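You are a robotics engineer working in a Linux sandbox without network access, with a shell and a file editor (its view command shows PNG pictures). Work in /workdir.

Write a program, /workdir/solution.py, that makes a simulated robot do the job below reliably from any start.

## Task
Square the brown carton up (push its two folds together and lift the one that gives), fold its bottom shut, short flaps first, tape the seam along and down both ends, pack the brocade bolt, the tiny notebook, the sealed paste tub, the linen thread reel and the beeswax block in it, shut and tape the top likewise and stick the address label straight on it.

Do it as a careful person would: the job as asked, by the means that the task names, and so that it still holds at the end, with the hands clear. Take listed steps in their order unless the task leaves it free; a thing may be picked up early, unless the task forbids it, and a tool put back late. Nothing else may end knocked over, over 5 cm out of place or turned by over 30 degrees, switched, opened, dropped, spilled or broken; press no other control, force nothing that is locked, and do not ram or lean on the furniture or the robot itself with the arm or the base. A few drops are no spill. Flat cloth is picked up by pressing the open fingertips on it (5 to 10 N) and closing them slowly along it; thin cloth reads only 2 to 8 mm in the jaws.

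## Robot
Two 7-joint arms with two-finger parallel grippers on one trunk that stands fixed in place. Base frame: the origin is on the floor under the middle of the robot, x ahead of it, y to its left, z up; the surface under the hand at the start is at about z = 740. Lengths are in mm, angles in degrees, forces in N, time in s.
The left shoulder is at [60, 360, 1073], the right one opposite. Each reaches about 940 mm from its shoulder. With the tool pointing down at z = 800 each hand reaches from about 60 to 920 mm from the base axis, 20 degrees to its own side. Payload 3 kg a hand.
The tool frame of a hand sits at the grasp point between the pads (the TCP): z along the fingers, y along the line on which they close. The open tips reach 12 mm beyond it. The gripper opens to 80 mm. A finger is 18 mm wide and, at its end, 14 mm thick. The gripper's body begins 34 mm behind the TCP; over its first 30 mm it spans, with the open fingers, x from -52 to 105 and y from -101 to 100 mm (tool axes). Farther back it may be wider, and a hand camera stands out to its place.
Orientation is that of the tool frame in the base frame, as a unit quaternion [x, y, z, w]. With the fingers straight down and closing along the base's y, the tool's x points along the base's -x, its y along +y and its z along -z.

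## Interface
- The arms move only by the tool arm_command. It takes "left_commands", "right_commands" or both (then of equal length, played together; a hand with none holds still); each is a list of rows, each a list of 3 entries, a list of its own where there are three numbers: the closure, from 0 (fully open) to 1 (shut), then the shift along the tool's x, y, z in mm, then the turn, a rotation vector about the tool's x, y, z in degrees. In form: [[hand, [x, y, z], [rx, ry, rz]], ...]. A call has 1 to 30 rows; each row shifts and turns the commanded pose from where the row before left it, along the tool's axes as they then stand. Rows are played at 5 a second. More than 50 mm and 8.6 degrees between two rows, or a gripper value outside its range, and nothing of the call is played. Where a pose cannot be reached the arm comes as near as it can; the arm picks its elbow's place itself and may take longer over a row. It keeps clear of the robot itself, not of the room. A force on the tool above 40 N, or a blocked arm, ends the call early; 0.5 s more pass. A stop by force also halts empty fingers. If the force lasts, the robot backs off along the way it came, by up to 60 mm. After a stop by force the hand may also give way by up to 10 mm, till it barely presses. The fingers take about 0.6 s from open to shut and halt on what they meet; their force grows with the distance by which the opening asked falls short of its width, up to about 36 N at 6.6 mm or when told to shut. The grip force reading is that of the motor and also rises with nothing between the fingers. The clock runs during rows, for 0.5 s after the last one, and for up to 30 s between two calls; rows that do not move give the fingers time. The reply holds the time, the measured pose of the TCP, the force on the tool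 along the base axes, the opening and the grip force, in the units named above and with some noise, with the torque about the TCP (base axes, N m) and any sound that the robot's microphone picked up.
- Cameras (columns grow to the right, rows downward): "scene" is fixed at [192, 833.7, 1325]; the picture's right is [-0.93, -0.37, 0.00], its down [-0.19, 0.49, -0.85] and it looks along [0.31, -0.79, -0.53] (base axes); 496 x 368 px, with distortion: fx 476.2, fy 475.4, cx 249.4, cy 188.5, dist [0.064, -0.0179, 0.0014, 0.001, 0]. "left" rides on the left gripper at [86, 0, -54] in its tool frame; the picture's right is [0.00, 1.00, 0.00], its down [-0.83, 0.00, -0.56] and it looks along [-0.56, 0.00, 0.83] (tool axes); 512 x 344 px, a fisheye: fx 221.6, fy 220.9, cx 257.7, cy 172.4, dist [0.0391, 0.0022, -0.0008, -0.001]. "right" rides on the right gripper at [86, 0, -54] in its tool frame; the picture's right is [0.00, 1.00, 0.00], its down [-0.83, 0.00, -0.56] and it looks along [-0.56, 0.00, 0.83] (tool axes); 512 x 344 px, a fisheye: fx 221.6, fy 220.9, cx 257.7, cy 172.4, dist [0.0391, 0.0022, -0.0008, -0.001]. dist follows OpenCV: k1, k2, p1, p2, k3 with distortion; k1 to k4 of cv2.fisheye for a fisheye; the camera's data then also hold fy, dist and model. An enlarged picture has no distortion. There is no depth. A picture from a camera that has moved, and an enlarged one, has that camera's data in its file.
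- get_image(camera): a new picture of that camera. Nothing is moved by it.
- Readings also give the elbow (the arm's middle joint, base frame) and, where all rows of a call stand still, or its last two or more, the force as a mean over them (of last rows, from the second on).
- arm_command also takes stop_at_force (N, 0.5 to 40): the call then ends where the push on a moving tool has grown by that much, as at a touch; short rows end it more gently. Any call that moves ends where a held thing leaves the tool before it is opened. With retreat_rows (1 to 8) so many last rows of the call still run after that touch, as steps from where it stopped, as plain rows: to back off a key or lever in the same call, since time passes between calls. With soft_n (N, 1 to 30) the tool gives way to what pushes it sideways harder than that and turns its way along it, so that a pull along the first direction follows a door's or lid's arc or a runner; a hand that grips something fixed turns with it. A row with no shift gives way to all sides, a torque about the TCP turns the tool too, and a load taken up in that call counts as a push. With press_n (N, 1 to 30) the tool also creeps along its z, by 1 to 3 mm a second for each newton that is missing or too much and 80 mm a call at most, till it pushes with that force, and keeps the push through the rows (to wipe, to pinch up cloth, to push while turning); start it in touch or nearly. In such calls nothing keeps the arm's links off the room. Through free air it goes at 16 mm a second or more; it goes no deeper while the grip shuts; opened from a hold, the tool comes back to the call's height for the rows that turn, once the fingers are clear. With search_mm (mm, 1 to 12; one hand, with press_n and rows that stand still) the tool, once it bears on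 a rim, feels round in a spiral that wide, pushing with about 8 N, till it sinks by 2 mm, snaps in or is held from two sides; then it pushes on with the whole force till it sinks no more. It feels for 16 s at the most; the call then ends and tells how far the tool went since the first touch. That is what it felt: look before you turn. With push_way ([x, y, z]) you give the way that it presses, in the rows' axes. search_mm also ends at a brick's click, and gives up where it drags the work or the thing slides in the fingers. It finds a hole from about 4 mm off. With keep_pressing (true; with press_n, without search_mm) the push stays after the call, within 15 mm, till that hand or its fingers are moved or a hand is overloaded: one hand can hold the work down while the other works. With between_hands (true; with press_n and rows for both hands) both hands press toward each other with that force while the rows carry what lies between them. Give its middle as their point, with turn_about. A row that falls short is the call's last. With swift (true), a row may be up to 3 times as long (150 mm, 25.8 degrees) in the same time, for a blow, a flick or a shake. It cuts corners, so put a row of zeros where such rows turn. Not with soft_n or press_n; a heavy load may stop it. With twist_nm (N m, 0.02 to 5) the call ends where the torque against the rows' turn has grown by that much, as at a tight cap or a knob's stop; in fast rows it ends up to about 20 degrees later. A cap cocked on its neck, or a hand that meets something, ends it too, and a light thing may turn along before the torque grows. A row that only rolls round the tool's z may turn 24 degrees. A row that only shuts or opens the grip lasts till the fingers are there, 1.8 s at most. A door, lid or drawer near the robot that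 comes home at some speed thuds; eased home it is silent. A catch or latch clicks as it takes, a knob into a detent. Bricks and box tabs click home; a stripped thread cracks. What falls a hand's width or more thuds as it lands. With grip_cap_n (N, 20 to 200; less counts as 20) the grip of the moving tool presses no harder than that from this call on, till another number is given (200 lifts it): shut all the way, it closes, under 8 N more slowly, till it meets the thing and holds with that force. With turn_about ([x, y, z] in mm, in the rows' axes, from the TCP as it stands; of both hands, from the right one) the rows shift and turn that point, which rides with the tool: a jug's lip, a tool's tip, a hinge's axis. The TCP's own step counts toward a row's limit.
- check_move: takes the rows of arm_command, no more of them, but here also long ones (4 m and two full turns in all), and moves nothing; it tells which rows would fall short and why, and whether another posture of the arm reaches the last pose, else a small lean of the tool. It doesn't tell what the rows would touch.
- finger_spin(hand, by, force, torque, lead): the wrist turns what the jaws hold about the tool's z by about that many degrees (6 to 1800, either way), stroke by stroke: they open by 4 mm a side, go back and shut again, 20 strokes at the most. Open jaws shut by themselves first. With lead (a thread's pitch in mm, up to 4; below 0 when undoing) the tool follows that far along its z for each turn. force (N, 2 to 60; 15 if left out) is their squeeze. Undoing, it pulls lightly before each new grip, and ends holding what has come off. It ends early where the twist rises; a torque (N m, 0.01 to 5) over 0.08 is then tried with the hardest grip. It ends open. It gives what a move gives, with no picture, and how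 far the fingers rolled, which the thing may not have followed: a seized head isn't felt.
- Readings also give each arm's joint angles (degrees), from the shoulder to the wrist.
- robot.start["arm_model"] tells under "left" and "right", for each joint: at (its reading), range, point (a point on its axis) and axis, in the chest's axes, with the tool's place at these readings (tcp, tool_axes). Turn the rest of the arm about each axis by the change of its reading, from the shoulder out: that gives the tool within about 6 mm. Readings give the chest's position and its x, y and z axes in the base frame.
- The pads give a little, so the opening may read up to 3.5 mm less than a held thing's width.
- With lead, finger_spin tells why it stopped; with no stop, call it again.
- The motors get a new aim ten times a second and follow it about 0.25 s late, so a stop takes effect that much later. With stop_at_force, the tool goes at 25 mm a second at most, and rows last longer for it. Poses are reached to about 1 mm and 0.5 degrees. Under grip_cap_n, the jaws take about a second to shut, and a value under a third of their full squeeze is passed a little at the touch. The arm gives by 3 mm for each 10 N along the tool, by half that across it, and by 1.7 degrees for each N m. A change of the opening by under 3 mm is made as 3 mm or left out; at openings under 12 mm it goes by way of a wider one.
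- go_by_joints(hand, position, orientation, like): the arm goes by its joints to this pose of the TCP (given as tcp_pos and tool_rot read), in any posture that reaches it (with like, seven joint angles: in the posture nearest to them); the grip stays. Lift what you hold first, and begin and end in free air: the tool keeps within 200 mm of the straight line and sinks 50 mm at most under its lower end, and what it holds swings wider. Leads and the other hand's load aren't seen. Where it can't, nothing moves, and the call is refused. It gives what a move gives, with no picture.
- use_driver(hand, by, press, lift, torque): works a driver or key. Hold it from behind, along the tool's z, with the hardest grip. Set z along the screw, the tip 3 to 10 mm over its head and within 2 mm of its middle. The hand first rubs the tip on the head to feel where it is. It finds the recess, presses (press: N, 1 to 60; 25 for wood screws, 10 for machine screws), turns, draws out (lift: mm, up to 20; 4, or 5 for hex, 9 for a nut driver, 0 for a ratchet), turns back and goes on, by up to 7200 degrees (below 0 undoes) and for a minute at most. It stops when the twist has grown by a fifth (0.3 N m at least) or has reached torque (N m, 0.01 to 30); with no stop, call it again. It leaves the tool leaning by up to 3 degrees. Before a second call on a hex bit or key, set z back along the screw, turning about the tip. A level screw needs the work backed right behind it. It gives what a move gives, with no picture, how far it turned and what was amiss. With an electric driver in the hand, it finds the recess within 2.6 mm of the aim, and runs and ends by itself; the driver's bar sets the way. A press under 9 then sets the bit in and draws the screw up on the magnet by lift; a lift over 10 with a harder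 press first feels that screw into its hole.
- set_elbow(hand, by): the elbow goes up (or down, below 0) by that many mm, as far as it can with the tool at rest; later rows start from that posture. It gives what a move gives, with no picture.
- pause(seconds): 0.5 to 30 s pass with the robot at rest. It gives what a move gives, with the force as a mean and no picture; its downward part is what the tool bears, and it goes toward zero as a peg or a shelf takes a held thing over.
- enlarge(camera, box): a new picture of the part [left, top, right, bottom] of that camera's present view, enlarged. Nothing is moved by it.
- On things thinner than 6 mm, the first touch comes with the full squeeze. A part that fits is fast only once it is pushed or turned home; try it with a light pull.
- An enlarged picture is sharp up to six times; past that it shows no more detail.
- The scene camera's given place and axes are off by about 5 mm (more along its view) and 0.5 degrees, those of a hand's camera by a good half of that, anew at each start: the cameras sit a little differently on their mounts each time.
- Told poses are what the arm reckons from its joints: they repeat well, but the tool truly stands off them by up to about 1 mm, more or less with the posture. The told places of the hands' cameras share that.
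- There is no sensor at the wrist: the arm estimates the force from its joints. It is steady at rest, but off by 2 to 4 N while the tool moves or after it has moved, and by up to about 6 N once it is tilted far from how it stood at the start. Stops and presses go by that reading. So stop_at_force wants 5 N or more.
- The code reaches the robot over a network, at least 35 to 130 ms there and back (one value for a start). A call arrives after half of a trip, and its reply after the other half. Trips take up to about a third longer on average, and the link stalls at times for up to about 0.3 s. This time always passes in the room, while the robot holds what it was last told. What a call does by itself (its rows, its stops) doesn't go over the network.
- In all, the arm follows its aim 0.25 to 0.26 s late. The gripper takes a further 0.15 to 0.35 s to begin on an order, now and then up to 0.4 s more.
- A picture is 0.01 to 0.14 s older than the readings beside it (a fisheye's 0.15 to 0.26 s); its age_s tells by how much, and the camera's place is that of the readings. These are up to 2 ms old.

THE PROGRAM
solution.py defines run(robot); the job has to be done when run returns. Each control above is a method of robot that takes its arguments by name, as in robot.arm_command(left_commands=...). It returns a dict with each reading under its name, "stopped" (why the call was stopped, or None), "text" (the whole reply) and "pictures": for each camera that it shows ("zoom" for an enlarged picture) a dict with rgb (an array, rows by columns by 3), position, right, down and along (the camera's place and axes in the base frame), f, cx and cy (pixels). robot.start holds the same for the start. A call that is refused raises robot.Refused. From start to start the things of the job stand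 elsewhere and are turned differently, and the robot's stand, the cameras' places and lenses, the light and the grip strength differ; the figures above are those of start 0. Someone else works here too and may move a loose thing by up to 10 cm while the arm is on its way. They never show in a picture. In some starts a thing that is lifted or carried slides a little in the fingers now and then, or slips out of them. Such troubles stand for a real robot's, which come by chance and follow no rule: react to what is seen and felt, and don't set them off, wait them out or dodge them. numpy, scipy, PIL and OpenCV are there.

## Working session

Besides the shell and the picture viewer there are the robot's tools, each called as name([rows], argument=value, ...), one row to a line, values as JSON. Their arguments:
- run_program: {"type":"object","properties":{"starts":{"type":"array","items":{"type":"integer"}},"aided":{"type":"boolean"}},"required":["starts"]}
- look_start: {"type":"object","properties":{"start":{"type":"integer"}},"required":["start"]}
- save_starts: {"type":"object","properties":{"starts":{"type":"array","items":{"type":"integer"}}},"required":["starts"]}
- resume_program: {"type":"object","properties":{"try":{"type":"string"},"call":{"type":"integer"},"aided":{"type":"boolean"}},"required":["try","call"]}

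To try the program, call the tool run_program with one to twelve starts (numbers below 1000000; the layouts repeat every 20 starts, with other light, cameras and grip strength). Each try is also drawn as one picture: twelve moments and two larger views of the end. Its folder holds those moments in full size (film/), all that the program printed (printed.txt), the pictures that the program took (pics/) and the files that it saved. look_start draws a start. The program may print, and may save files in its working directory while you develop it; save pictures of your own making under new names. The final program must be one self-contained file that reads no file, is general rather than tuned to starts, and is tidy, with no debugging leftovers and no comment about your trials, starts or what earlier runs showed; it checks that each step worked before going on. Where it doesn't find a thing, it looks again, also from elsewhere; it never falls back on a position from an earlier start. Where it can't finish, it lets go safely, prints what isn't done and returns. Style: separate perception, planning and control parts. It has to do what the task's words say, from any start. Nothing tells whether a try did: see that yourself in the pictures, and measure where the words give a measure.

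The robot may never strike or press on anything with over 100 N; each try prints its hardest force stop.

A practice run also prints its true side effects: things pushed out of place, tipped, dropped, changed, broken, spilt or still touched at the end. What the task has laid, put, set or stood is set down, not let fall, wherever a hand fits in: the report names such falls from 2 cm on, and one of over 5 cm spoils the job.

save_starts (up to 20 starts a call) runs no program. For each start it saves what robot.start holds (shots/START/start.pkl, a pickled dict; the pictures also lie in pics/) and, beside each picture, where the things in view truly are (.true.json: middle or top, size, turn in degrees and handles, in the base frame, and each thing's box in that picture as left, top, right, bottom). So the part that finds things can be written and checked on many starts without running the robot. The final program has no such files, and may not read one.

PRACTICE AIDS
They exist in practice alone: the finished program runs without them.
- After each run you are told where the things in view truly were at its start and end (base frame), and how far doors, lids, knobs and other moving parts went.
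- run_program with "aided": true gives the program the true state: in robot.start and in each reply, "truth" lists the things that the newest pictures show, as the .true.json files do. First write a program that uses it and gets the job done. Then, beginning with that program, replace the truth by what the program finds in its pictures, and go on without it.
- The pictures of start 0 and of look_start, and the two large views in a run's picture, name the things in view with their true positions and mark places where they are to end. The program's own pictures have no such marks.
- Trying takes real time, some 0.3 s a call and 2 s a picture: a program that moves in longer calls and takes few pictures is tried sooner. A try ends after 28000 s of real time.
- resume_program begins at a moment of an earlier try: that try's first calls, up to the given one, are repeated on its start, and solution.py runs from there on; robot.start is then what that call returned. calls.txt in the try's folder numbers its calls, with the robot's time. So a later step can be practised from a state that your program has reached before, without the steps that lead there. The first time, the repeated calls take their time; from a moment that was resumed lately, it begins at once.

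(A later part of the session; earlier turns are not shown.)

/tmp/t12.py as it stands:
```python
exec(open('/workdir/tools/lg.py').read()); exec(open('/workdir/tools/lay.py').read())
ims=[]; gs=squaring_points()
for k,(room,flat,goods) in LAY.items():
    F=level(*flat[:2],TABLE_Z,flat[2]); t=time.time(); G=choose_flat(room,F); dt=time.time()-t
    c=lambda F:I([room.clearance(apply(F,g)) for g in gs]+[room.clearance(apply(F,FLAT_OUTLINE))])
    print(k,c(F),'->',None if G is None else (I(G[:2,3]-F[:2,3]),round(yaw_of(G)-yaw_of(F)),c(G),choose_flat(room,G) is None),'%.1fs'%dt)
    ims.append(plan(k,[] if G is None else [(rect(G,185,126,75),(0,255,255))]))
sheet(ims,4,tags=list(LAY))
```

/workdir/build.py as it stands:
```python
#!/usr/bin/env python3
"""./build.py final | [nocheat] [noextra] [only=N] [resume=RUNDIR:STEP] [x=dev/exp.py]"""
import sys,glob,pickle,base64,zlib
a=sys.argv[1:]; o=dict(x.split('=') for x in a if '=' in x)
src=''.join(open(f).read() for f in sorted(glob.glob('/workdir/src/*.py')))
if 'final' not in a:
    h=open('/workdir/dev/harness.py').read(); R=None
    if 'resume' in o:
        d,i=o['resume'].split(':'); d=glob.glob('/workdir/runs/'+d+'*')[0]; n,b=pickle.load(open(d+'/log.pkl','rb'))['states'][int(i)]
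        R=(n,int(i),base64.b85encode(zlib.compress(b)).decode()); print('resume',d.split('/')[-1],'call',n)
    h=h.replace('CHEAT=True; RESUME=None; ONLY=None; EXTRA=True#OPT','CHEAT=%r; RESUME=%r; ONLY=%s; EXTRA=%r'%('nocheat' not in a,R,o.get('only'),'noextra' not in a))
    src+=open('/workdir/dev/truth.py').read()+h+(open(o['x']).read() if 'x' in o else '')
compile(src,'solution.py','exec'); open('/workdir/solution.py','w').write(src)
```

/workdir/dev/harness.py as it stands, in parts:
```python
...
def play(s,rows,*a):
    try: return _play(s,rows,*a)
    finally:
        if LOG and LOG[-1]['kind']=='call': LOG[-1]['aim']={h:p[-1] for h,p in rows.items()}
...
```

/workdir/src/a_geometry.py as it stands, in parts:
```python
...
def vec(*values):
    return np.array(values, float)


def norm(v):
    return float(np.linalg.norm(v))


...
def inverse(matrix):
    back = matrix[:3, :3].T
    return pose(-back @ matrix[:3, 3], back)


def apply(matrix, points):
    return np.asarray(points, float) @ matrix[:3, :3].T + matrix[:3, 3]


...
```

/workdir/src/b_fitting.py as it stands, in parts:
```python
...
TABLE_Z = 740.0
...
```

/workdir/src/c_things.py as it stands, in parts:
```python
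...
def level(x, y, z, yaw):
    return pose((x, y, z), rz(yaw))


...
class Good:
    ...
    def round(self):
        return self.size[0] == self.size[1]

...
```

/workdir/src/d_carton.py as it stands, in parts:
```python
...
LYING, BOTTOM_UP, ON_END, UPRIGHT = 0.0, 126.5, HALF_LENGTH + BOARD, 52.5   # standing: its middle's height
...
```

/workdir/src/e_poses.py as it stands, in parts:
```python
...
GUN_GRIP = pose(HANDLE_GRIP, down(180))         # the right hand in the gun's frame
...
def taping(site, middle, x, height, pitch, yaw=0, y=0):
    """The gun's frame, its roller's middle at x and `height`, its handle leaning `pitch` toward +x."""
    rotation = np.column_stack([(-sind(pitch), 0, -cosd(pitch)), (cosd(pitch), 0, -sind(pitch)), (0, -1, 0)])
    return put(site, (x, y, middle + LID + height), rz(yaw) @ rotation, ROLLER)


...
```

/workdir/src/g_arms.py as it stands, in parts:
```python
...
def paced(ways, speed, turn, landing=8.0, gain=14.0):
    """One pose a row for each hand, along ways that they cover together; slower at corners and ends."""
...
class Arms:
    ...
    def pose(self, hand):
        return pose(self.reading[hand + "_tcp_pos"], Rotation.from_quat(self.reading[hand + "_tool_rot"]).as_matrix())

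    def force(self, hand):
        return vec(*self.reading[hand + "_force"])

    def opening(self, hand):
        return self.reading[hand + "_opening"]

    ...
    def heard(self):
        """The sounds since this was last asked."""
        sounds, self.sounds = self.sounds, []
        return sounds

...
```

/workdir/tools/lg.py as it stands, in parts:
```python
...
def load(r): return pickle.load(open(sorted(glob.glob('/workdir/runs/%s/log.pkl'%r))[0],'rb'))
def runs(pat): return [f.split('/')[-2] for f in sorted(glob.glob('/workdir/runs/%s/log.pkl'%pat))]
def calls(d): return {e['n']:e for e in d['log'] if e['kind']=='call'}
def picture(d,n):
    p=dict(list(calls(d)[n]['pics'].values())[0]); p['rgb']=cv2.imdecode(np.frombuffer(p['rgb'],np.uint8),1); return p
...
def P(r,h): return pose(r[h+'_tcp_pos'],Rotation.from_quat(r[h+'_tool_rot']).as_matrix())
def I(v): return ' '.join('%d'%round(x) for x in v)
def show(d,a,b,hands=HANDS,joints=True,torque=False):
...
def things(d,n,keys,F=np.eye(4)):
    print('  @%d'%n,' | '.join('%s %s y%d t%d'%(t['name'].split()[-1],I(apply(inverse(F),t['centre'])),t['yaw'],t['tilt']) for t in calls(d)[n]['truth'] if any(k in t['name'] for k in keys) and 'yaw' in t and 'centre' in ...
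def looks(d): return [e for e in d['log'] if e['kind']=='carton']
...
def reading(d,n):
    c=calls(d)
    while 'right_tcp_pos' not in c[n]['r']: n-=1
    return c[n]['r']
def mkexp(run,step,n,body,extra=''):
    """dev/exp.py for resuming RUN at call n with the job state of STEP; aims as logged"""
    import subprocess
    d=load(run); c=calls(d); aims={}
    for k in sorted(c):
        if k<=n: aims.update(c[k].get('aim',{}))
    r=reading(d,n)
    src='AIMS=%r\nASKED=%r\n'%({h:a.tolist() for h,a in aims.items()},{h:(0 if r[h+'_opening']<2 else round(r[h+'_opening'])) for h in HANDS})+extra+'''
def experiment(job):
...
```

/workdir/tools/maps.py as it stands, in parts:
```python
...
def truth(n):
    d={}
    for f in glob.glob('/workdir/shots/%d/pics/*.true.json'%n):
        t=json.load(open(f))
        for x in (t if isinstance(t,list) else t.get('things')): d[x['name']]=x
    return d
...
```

View /tmp/m.png

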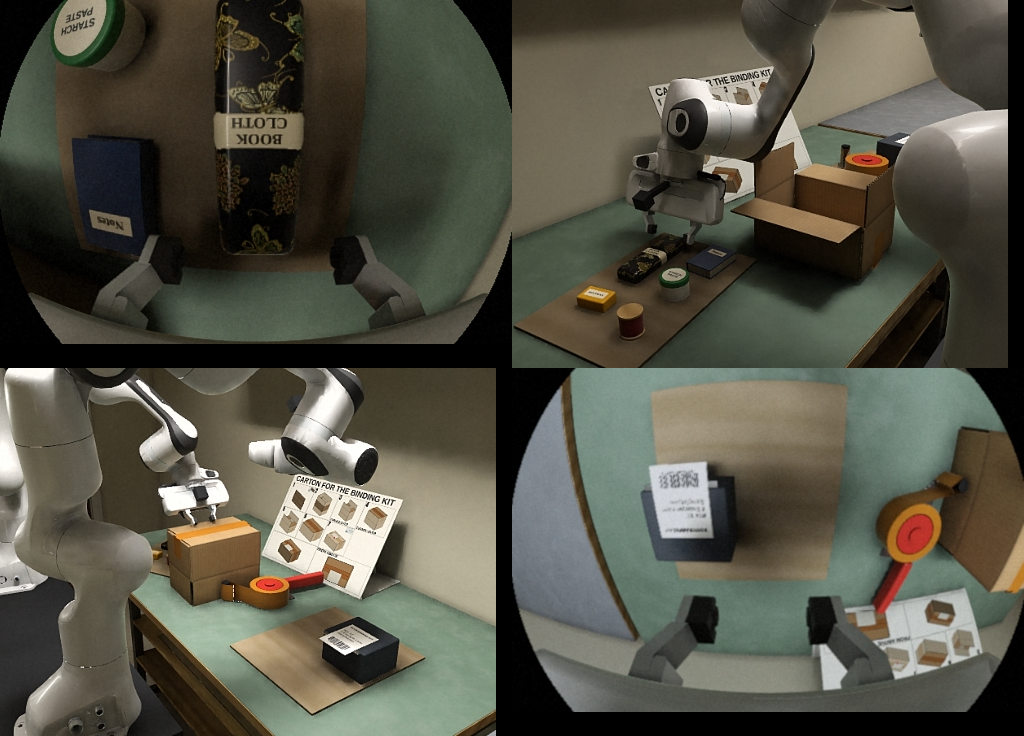

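```bash
cd /workdir && cat dev/kin.py | head -50; cat tools/dry20.py; cat > /tmp/t1.py <<'E'
exec(open('/workdir/tools/lg.py').read())
d=load('065_start212'); p=picture(d,155)
cv2.imwrite('/tmp/m.png',cv2.resize(p['rgb'][20:240,110:400,::-1],None,fx=3,fy=3,interpolation=cv2.INTER_CUBIC))
E
python3 /tmp/t1.py
```

```text
class Arm:
    def __init__(s,start,h):
        m=start['arm_model'][h]; C=T(start['chest position'],np.array(start['chest axes']).T)
        s.q0=np.array(m['at']); s.lo,s.hi=np.array(m['range']).T
        s.p=ap(C,m['point']); s.a=np.array(m['axis'])@C[:3,:3].T; s.a/=np.linalg.norm(s.a,axis=1)[:,None]
        R=Rot.from_matrix(np.array(m['tool_axes']).T).as_matrix()
        s.T0=C@T(m['tcp'],R)
        s.K=np.array([[[0,-a[2],a[1]],[a[2],0,-a[0]],[-a[1],a[0],0]] for a in s.a]); s.K2=s.K@s.K
    def fk(s,q):
        d=np.radians(q-s.q0); Rs=np.eye(3)+np.sin(d)[:,None,None]*s.K+(1-np.cos(d))[:,None,None]*s.K2
        R=np.eye(3); t=np.zeros(3); P=np.zeros((7,3)); A=np.zeros((7,3))
        for i in range(7):
            P[i]=R@s.p[i]+t; A[i]=R@s.a[i]; t=t+R@(s.p[i]-Rs[i]@s.p[i]); R=R@Rs[i]
        return T(t,R)@s.T0,P,A
    def ik(s,G,q,it=25,pull=.05):
        q=np.array(q,float); mid=(s.lo+s.hi)/2; half=(s.hi-s.lo)/2
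        for k in range(it):
            M,P,A=s.fk(q)
            e=np.concatenate([(G[:3,3]-M[:3,3])/300,Rot.from_matrix(G[:3,:3]@M[:3,:3].T).as_rotvec()])
            if k>3 and np.abs(e).max()<1e-3: break
            J=np.vstack([np.cross(A,M[:3,3]-P).T/300,A.T])
            x=(q-mid)/half; w=1/(1+ (np.abs(x)/.9)**12*3)
            Jw=J*w; Ji=(Jw.T@np.linalg.inv(Jw@Jw.T+1e-4*np.eye(6)))*w[:,None]
            n=-pull*x**5*(k<3)*3; dq=Ji@(e-J@n)+n
            q=np.clip(q+np.degrees(dq/max(1,np.abs(dq).max()/.25)),s.lo,s.hi)
        M,P,A=s.fk(q)
        return q,np.linalg.norm(G[:3,3]-M[:3,3])+5*np.linalg.norm(rvec(G[:3,:3]@M[:3,:3].T))
    def follow(s,q,way):
        """worst error and least margin to the joint limits along poses"""
        A=s.fk(np.array(q,float))[0]; err=0; mar=(999,0)
        for B in way:
            n=nsteps(A,B,50,10)
            for i in range(1,n+1):
                q,e=s.ik(lerp(A,B,i/n),q); err=max(err,e); m=np.minimum(q-s.lo,s.hi-q); mar=min(mar,(m.min(),int(m.argmin())+1))
            A=B
        return q,err,mar
"""kinematic dry run over the 20 layouts: worst overreach and hull clearance per step"""
exec(open('/workdir/tools/lg.py').read()); exec(open('/workdir/tools/lay.py').read())
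_s=open('/workdir/tools/dry.py').read(); d=pickle.load(open('/workdir/runs/051_start100/views.pkl','rb'))
exec(_s[_s.index('class Fake'):_s.index('def tframe')])
Eyes.look=lambda s,*h:[]; tape_cover=lambda *a:(1,1); find_label=lambda v,near,*a,**k: near; follow_handle=lambda v,g: g; follow_good=lambda v,g,f,*a: f; follow_held_label=lambda *a: None
_play=Arms.play; W=[]
def play(s,rows,*a):
    for h,ps in rows.items():
        for p in ps: W.append((overreach(h,p),room.clearance(apply(p,HAND_HULL)),h,sys._getframe(2).f_code.co_name,p))
    return _play(s,rows,*a)
Arms.play=play
for k in ([int(a) for a in sys.argv[1:]] or LAY):
    room,flat,goods=LAY[k]; job=Job(Fake()); job.room=room; job.gun=room.gun; job.label=room.gun@LABEL_ON_GUN; job.goods=dict(goods); job.site=choose_site(room,goods)
    job.seen=Carton(LYING,vec(*flat[:4],0,0,0,0)); job.guesses=[job.seen]
    find_gun=lambda *a,**k: room.gun; find_good=lambda v,g,*a,**k: goods[g.name]
    o='%d: '%k
    for i,(name,step) in list(enumerate(job.steps()))[1:]:
        W.clear(); step()
        w=max(W,key=lambda w:w[0]); c=min(W,key=lambda w:w[1])
        if w[0]>8: o+='[%d reach %.0f %s %s] '%(i,w[0],w[2][0],I(w[4][:3,3]))
        if c[1]<0 and 'pack' not in name and 'label' not in name and 'tape' not in name: o+='[%d hull %.0f %s %s] '%(i,c[1],c[2][0],I(c[4][:3,3]))
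    print(o)
```

View /tmp/m.png

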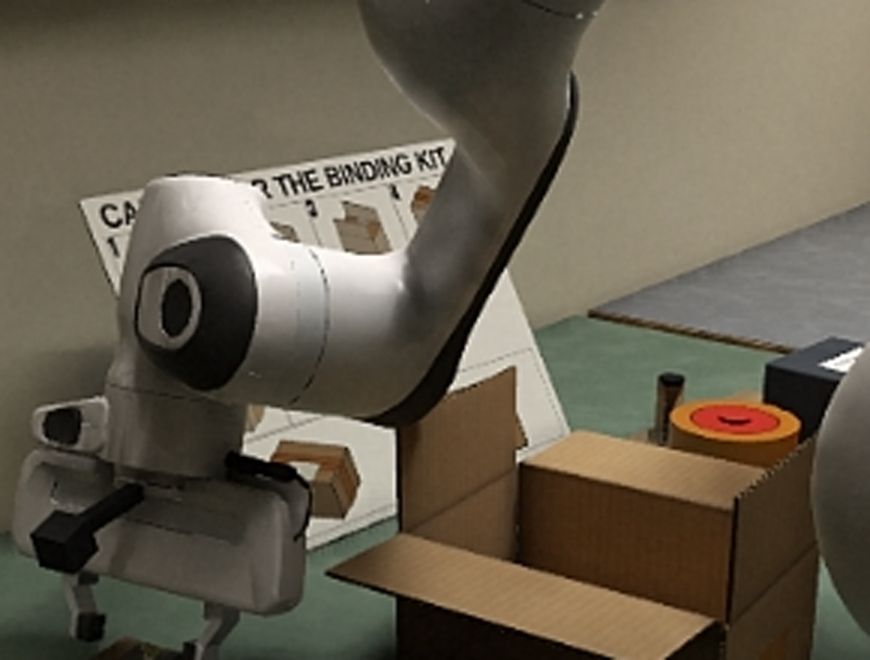

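```bash
cd /workdir && cat > /tmp/t1.py <<'E'
exec(open('/workdir/tools/lg.py').read())
for r in runs('065*')+runs('063*')[:4]+runs('056*')[:2]:
    d=load(r); c=calls(d)
    for st in (5,15):
        if st not in d['states']: continue
        a=d['states'][st][0]; b=d['states'].get(st+1,(max(c),))[0]
        ns=[n for n in range(a+1,b+1) if c[n]['name']=='arm_command' and 'right_commands' in c[n]['rows']]
        held=[n for n in ns if 20<c[n]['r']['right_opening']<30 and c[n]['r']['right_tcp_pos'][2]>850]
        if not held: continue
        view=[n for n in ns if n<held[0] and c[n]['r']['right_tcp_pos'][2]>950][-1]
        near=min(held[:16],key=lambda n:c[n]['r']['right_tcp_pos'][0])
        print(r[4:],st,' | '.join('%s e%d'%(I(c[n]['r']['right_joint angles'][:6]),c[n]['r']['right_elbow'][2]) for n in (view,held[0],held[1],near)))
E
python3 /tmp/t1.py; python3 - <<'E'
import pickle,numpy as np
s=pickle.load(open('/workdir/shots/0/start.pkl','rb')); print(np.array(s['arm_model']['right']['range']).tolist())
E
```

```text
start200 5 17 -12 -28 138 -8 58 e1397 | 25 1 -29 125 -3 94 e1387 | 31 40 -20 85 108 84 e1266 | 52 -24 5 174 143 66 e1395
start200 15 46 -18 -55 138 -19 60 e1388 | 55 1 -59 125 -3 94 e1387 | 41 49 -33 86 118 93 e1229 | 87 -6 -36 173 137 78 e1394
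start201 5 8 8 -7 116 1 62 e1374 | 8 22 -2 96 4 102 e1336 | 11 59 6 54 93 72 e1165 | 24 -17 27 166 142 71 e1397
start201 15 59 16 -61 116 16 64 e1366 | 43 30 -45 94 18 106 e1317 | 25 65 -21 55 115 83 e1135 | 55 2 -8 164 139 80 e1387
start203 5 34 -12 -20 139 -4 58 e1398 | 31 4 -13 122 11 94 e1383 | 32 42 -8 78 107 71 e1253 | 54 -9 16 158 157 63 e1397
start203 15 83 -28 -66 138 -27 64 e1367 | 118 -33 -92 122 -12 94 e1336 | 164 -91 -95 82 9 28 e1060 | 151 -86 -86 157 2 -33 e1100
[[-164.0, 164.0], [-99.0, 99.0], [-164.0, 164.0], [6.0, 174.0], [-164.0, 164.0], [-33.0, 179.0], [-209.0, 119.0]]Traceback (most recent call last):
  File "/tmp/t1.py", line 7, in <module>
    ns=[n for n in range(a+1,b+1) if c[n]['name']=='arm_command' and 'right_commands' in c[n]['rows']]
                                     ~^^^
KeyError: 127
```

```bash
cd /workdir && sed -i "s/if c\[n\]\['name'\]=='arm_command' and 'right_commands'/if n in c and c[n]['name']=='arm_command' and 'right_commands'/; s/for r in runs('065\*')+/for r in runs('065*')[3:]+/" /tmp/t1.py && python3 /tmp/t1.py; cat > /tmp/t2.py <<'E'
exec(open('/workdir/tools/lg.py').read())
for r in runs('065*')+runs('063*'):
    d=load(r); c=calls(d)
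    print(r[4:],[(n,e['opts']['hand'][0],I(reading(d,n-1)[e['opts']['hand']+'_joint angles'][:3]),I(e['r'][e['opts']['hand']+'_joint angles'][:3])) for n,e in c.items() if e['name']=='go_by_joints'])
E
python3 /tmp/t2.py
```

```text
start204 5 26 -6 -32 132 -4 59 e1394 | 32 9 -32 116 2 96 e1374 | 27 44 -20 79 108 86 e1249 | 48 -24 -1 174 134 68 e1394
start207 5 9 8 -9 116 2 62 e1375 | 9 22 -4 97 5 102 e1336 | 12 45 2 73 96 76 e1236 | 24 -23 24 172 135 75 e1394
start207 15 67 21 -72 116 22 65 e1357 | 49 32 -53 95 20 106 e1313 | 30 55 -26 72 115 90 e1195 | 60 -2 -19 169 130 81 e1392
start208 5 8 8 -4 116 3 62 e1373 | 7 24 3 93 8 102 e1329 | 9 48 12 70 92 69 e1224 | 19 -19 37 166 146 72 e1393
start208 15 57 14 -55 115 15 64 e1366 | 42 30 -40 92 21 106 e1315 | 30 53 -19 72 113 82 e1200 | 54 2 -1 164 142 79 e1386
start211 5 -4 16 16 105 -4 65 e1354 | -1 34 20 80 1 106 e1292 | 8 56 26 59 82 57 e1188 | -1 -7 60 153 151 65 e1392
start211 15 11 16 0 105 1 65 e1353 | 11 33 3 79 8 107 e1293 | 15 62 14 55 90 64 e1150 | 20 10 35 153 145 71 e1372
start212 5 29 -19 -31 144 -9 59 e1395 | 31 -2 -26 129 5 93 e1392 | 35 36 -20 90 109 83 e1281 | 56 -24 9 173 150 64 e1394
start10 5 18 -19 -22 146 -14 58 e1396 | 38 -8 -35 134 -11 92 e1396 | 39 39 -25 87 112 84 e1270 | 62 -21 1 171 147 64 e1397
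start15 5 17 4 -17 122 4 60 e1383 | 14 19 -11 101 11 100 e1345 | 17 42 -1 78 100 74 e1253 | 34 -18 24 167 147 68 e1396
start16 5 6 5 -2 120 -4 61 e1380 | 10 16 -1 104 -3 99 e1353 | 14 60 7 52 93 70 e1159 | 26 -13 30 162 146 68 e1397
start17 5 17 -4 -20 131 -6 59 e1392 | 23 8 -21 117 -4 96 e1375 | 23 42 -15 80 105 84 e1253 | 58 -25 -13 174 132 64 e1394
start1 5 -23 9 25 116 -4 62 e1373 | -12 47 36 76 76 62 e1238 | -6 53 35 68 74 60 e1209 | -12 -33 66 167 149 83 e1356
start1 15 -2 8 4 116 -1 62 e1375 | 0 49 18 76 87 71 e1222 | 4 56 18 67 87 67 e1187 | 8 1 39 163 138 78 e1388
start12 5 -5 -16 3 144 3 58 e1399 | 8 33 12 92 94 72 e1295 | 9 36 13 89 95 70 e1283 | 27 -31 41 174 153 71 e1375
start12 15 25 -19 -28 144 -8 58 e1395 | 34 40 -19 94 109 87 e1266 | 35 41 -19 93 109 86 e1262 | 123 -23 -74 174 135 66 e1374
start200 [(145, 'l', '114 -39 -80', '32 0 -16')]
start201 [(248, 'l', '-44 24 69', '11 11 3')]
start203 [(98, 'l', '-86 39 106', '25 -5 -21'), (167, 'l', '122 13 -124', '9 -7 -5'), (245, 'l', '-88 39 110', '24 -8 -18')]
start204 []
start207 [(271, 'l', '-134 -48 134', '18 39 1')]
start208 [(153, 'l', '-58 24 82', '11 6 2'), (277, 'l', '-28 58 73', '16 33 0')]
start211 [(60, 'l', '-50 23 66', '2 12 2'), (205, 'l', '-57 22 73', '6 8 0')]
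start212 []
start10 []
start15 [(159, 'l', '-62 22 86', '4 4 10')]
start16 [(54, 'l', '-110 -20 111', '-1 8 12')]
start17 [(229, 'l', '-43 17 69', '13 8 6')]
start18 []
start19 [(225, 'l', '-113 9 125', '14 -5 -5')]
start2 [(141, 'l', '-73 16 89', '2 1 6'), (231, 'l', '-55 3 65', '-23 2 32'), (245, 'r', '149 56 -125', '17 -29 22')]
start5 [(228, 'l', '-51 20 68', '8 9 0')]
start6 [(143, 'r', '149 61 -129', '28 -34 10'), (221, 'l', '-68 3 82', '-40 1 53'), (264, 'l', '-55 2 68', '-30 1 43')]
start9 [(67, 'l', '-35 55 83', '20 29 -16')]
```

```bash
cd /workdir && cat > /tmp/t1.py <<'E'
exec(open('/workdir/tools/lg.py').read())
d=load('065_start204'); c=calls(d)
print(c[110]['r']['right_grasp_force'],c[111]['rows'],c[111]['r']['clock']-c[110]['r']['clock'])
L=[e for e in looks(d) if e['n']<90][-1]; print(L['got']['values'])
mkexp('065_start204',5,110,'''
site=level(*%r,TABLE_Z,%r); SPY.truth.clear()
way=[taping(site,BOTTOM_UP,*s)@GUN_GRIP for s in ((-145, 50, -20), (0, 100, 0, 0, -250))]
rows=paced({'right':[arms.aim['right']]+way},45,8)['right']
for k in range(0,len(rows),3):
    try: arms.play({'right':rows[k:k+3]},{},False)
    except Trouble as t: print(t); break
    g=SPY.truth.get('red tape gun')
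    print(k,np.round(arms.pose('right')[:3,3]),np.round(arms.force('right')),np.round(arms.reading['right_torque'],1),arms.opening('right'),g and np.round(apply(inverse(arms.pose('right')),g['centre'])),arms.heard())
'''%(tuple(float(v) for v in L['got']['values'][:2]),float(L['got']['values'][2])))
E
python3 /tmp/t1.py; sed -n '/^def find_gun/,/^def find_label/p' src/c_things.py; grep -n "GUN\|HANDLE" src/c_things.py | head -20
```

```text
31.9 {'right_commands': 16} 4.2000000000000455
[511.2  -4.1  -1.3  88.7  90.1 103.5  90.1 101.6]
CompletedProcess(args=['/workdir/build.py', 'nocheat', 'resume=065_start204:5', 'x=/workdir/dev/exp.py'], returncode=0, stdout='resume 065_start204 call 76\n', stderr='') -> use call 110
def find_gun(views, middle=(650, -330), reach=(400, 380)):
    """The frame of the tape gun as it lies (x from its handle to its roller), or None."""
    top = TopView(views, GUN_Z + 20, middle, reach)
    core, handle = disc(37, 35, 9), oblong(65, 11, -88, -18)
    x, y, yaw, score = top.scan(gun_like(top.rgb), lambda a, b: np.minimum(core(a, b), handle(a, b)), 160,
                                np.arange(-180, 180, 4))[0]
    found = fit(views, lambda v: gun_parts(level(*v)), (x, y, GUN_Z, yaw), (10, 10, 0, 6), (6, 4, 3, 2, 2))
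    return level(*found.values) if score > 0.25 and found.support > 0.4 else None


def follow_handle(views, gun):
    """The gun's frame from a close view of its handle, or None. The place along the handle is not told."""
    def moved(x, y, z, pitch, yaw):
        return gun @ pose(HANDLE_GRIP + (x, y, z), from_rotvec((0, pitch, yaw))) @ pose(-HANDLE_GRIP)

    def parts(values):
        return [(HANDLE_OUTLINE, moved(*values))]

    reds = [view.showing(gun_like) for view in views]
    rough = max((fit(reds, parts, (0, 0, sunk, pitch, 0), (0, 5, 15, 20, 5), (20, 10, 5))
                 for sunk, pitch in ((0, 0), (-6, 0), (-4, 12), (-4, -12))), key=lambda trial: trial.support)
    found = fit(views, parts, rough.values, (12, 5, 15, 20, 5), (10, 7, 4, 3))
    return moved(0, *found.values[1:]) if found.support > 0.6 else None


def label_parts(frame):
    return [(block(-LABEL_HALF[0], LABEL_HALF[0], -LABEL_HALF[1], LABEL_HALF[1], -0.2, 0.2, 5.0), frame)]


def whiteness(rgb):
    return np.log(rgb.min(-1) + 10)


def find_label(views, near, reach=170):
70:GUN_Z = 775.0                           # middle of the gun as it lies
74:GUN_SHAPES = ((block(-153, -23, -29, -7, -15, 15), pose()),
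77:HANDLE_OUTLINE = block(-153, -16, -29, -7, 0, 11, 2.0)      # its edges are rounded
78:HANDLE_GRIP = vec(-32, -18, 0)
86:    return [(shape, frame @ place) for shape, place in GUN_SHAPES]
95:    top = TopView(views, GUN_Z + 20, middle, reach)
99:    found = fit(views, lambda v: gun_parts(level(*v)), (x, y, GUN_Z, yaw), (10, 10, 0, 6), (6, 4, 3, 2, 2))
106:        return gun @ pose(HANDLE_GRIP + (x, y, z), from_rotvec((0, pitch, yaw))) @ pose(-HANDLE_GRIP)
109:        return [(HANDLE_OUTLINE, moved(*values))]
```

resume_program(try="065_start204", call=110, aided=true)

```text
start 204: the program ran to its end; ended at 273 s after 1 calls; force stops 1, the hardest at 40 N; side effects: kit gun is still touched; kit carton back bottom is still touched; picture: runs/066_start204/film.png
truly, at the start (base frame, mm): brown carton middle [466.0, -34.0, 742.0], turned -89.0 degrees; brocade bolt middle [571.0, 342.0, 758.0], turned -56.0 degrees; brown carton inside top [421.0, -35.0, 818.0], turned -89.0 degrees; tiny notebook middle [660.0, 286.0, 755.0], turned -62.0 degrees; sealed paste tub middle [571.0, 230.0, 765.0], turned -58.0 degrees; linen thread reel middle [485.0, 170.0, 765.0], turned -58.0 degrees; beeswax block middle [455.0, 264.0, 756.0], turned -50.0 degrees; address label middle [542.0, -523.0, 821.0], turned -89.0 degrees; goods board middle [540.0, 270.0, 743.0], turned -58.0 degrees; red tape gun middle [550.0, -369.0, 775.0], turned 1.0 degrees; brown carton back top flap middle [557.0, -183.0, 751.0], turned to 0.0 degrees (shut 90.0, open 0.0); brown carton right top flap middle [554.0, -218.0, 744.0], turned to -0.0 degrees (shut 90.0, open 0.0); carton leaflet middle [860.0, -90.0, 873.0], turned -89.0 degrees; brown carton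 back wall middle [469.0, -184.0, 751.0], turned to 178.0 degrees (shut 90.0, open 0.0); brown carton right wall middle [469.0, -220.0, 744.0], turned to 2.0 degrees (shut 90.0, open 0.0); brown carton front top flap middle [555.0, -33.0, 742.0], turned to 0.0 degrees (shut 90.0, open 0.0)
truly, at the end (base frame, mm): brown carton middle [542.0, -80.0, 866.0], turned 6.0 degrees; brocade bolt middle [575.0, 359.0, 758.0], turned -61.0 degrees; brown carton inside top [533.0, -4.0, 911.0], turned 6.0 degrees; tiny notebook middle [658.0, 295.0, 755.0], turned -67.0 degrees; sealed paste tub middle [565.0, 247.0, 765.0], turned -63.0 degrees; linen thread reel middle [473.0, 195.0, 765.0], turned -63.0 degrees; beeswax block middle [452.0, 291.0, 756.0], turned -55.0 degrees; address label middle [542.0, -523.0, 821.0], turned -89.0 degrees; brown carton back bottom flap middle [535.0, 35.0, 917.0], turned to 90.4 degrees (shut 90.0, open 0.0); brown carton back wall middle [531.0, 73.0, 866.0], turned to 92.3 degrees (shut 90.0, open 0.0); brown carton left bottom flap middle [463.0, -13.0, 913.0], turned to 91.0 degrees (shut 90.0, open 0.0); brown carton front bottom flap middle [537.0, -42.0, 917.0], turned to 90.3 degrees (shut 90.0, open 0.0); brown carton left wall middle [425.0, -15.0, 866.0], turned to 87.7 degrees (shut 90.0, open 0.0); brown carton back top flap middle [531.0, 73.0, 778.0], turned to 0.5 degrees (shut 90.0, open 0.0); brown carton left top flap middle [425.0, -15.0, 782.0], turned to -0.0 degrees (shut 90.0, open 0.0); brown carton front top flap middle [541.0, -80.0, 778.0], turned to 0.9 degrees (shut 90.0, open 0.0)
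truly, parts that move: brown carton back top flap turns from 90 (shut) to 0 (open) degrees: 0 at the start, 0 to 0.9 on the way, 0.5 at the end; brown carton right top flap turns from 90 (shut) to 0 (open) degrees: -0 at the start, -0 to -0 on the way, 0 at the end; brown carton back wall turns from 90 (shut) to 0 (open) degrees: 178 at the start, 45.5 to 178 on the way, 92.3 at the end; brown carton right wall turns from 90 (shut) to 0 (open) degrees: 2 at the start, 2 to 134.5 on the way, 87.7 at the end; brown carton front top flap turns from 90 (shut) to 0 (open) degrees: 0 at the start, 0 to 2.1 on the way, 0.9 at the end; brown carton back bottom flap turns from 90 (shut) to 0 (open) degrees: 0 at the start, 0 to 90.5 on the way, 90.4 at the end; brown carton right bottom flap turns from 90 (shut) to 0 (open) degrees: -0 at the start, -0 to 161.4 on the way, 95.7 at the end; brown carton front bottom flap turns from 90 (shut) to 0 (open) degrees: 0 at the start, 0 to 90.3 on the way, 90.3 at the end
stopped in row 3 (left hand): the force on the tool passed its limit at 40 N (the readings are from after the stop); the commanded pose is now the measured one
clock 272 real 3
```

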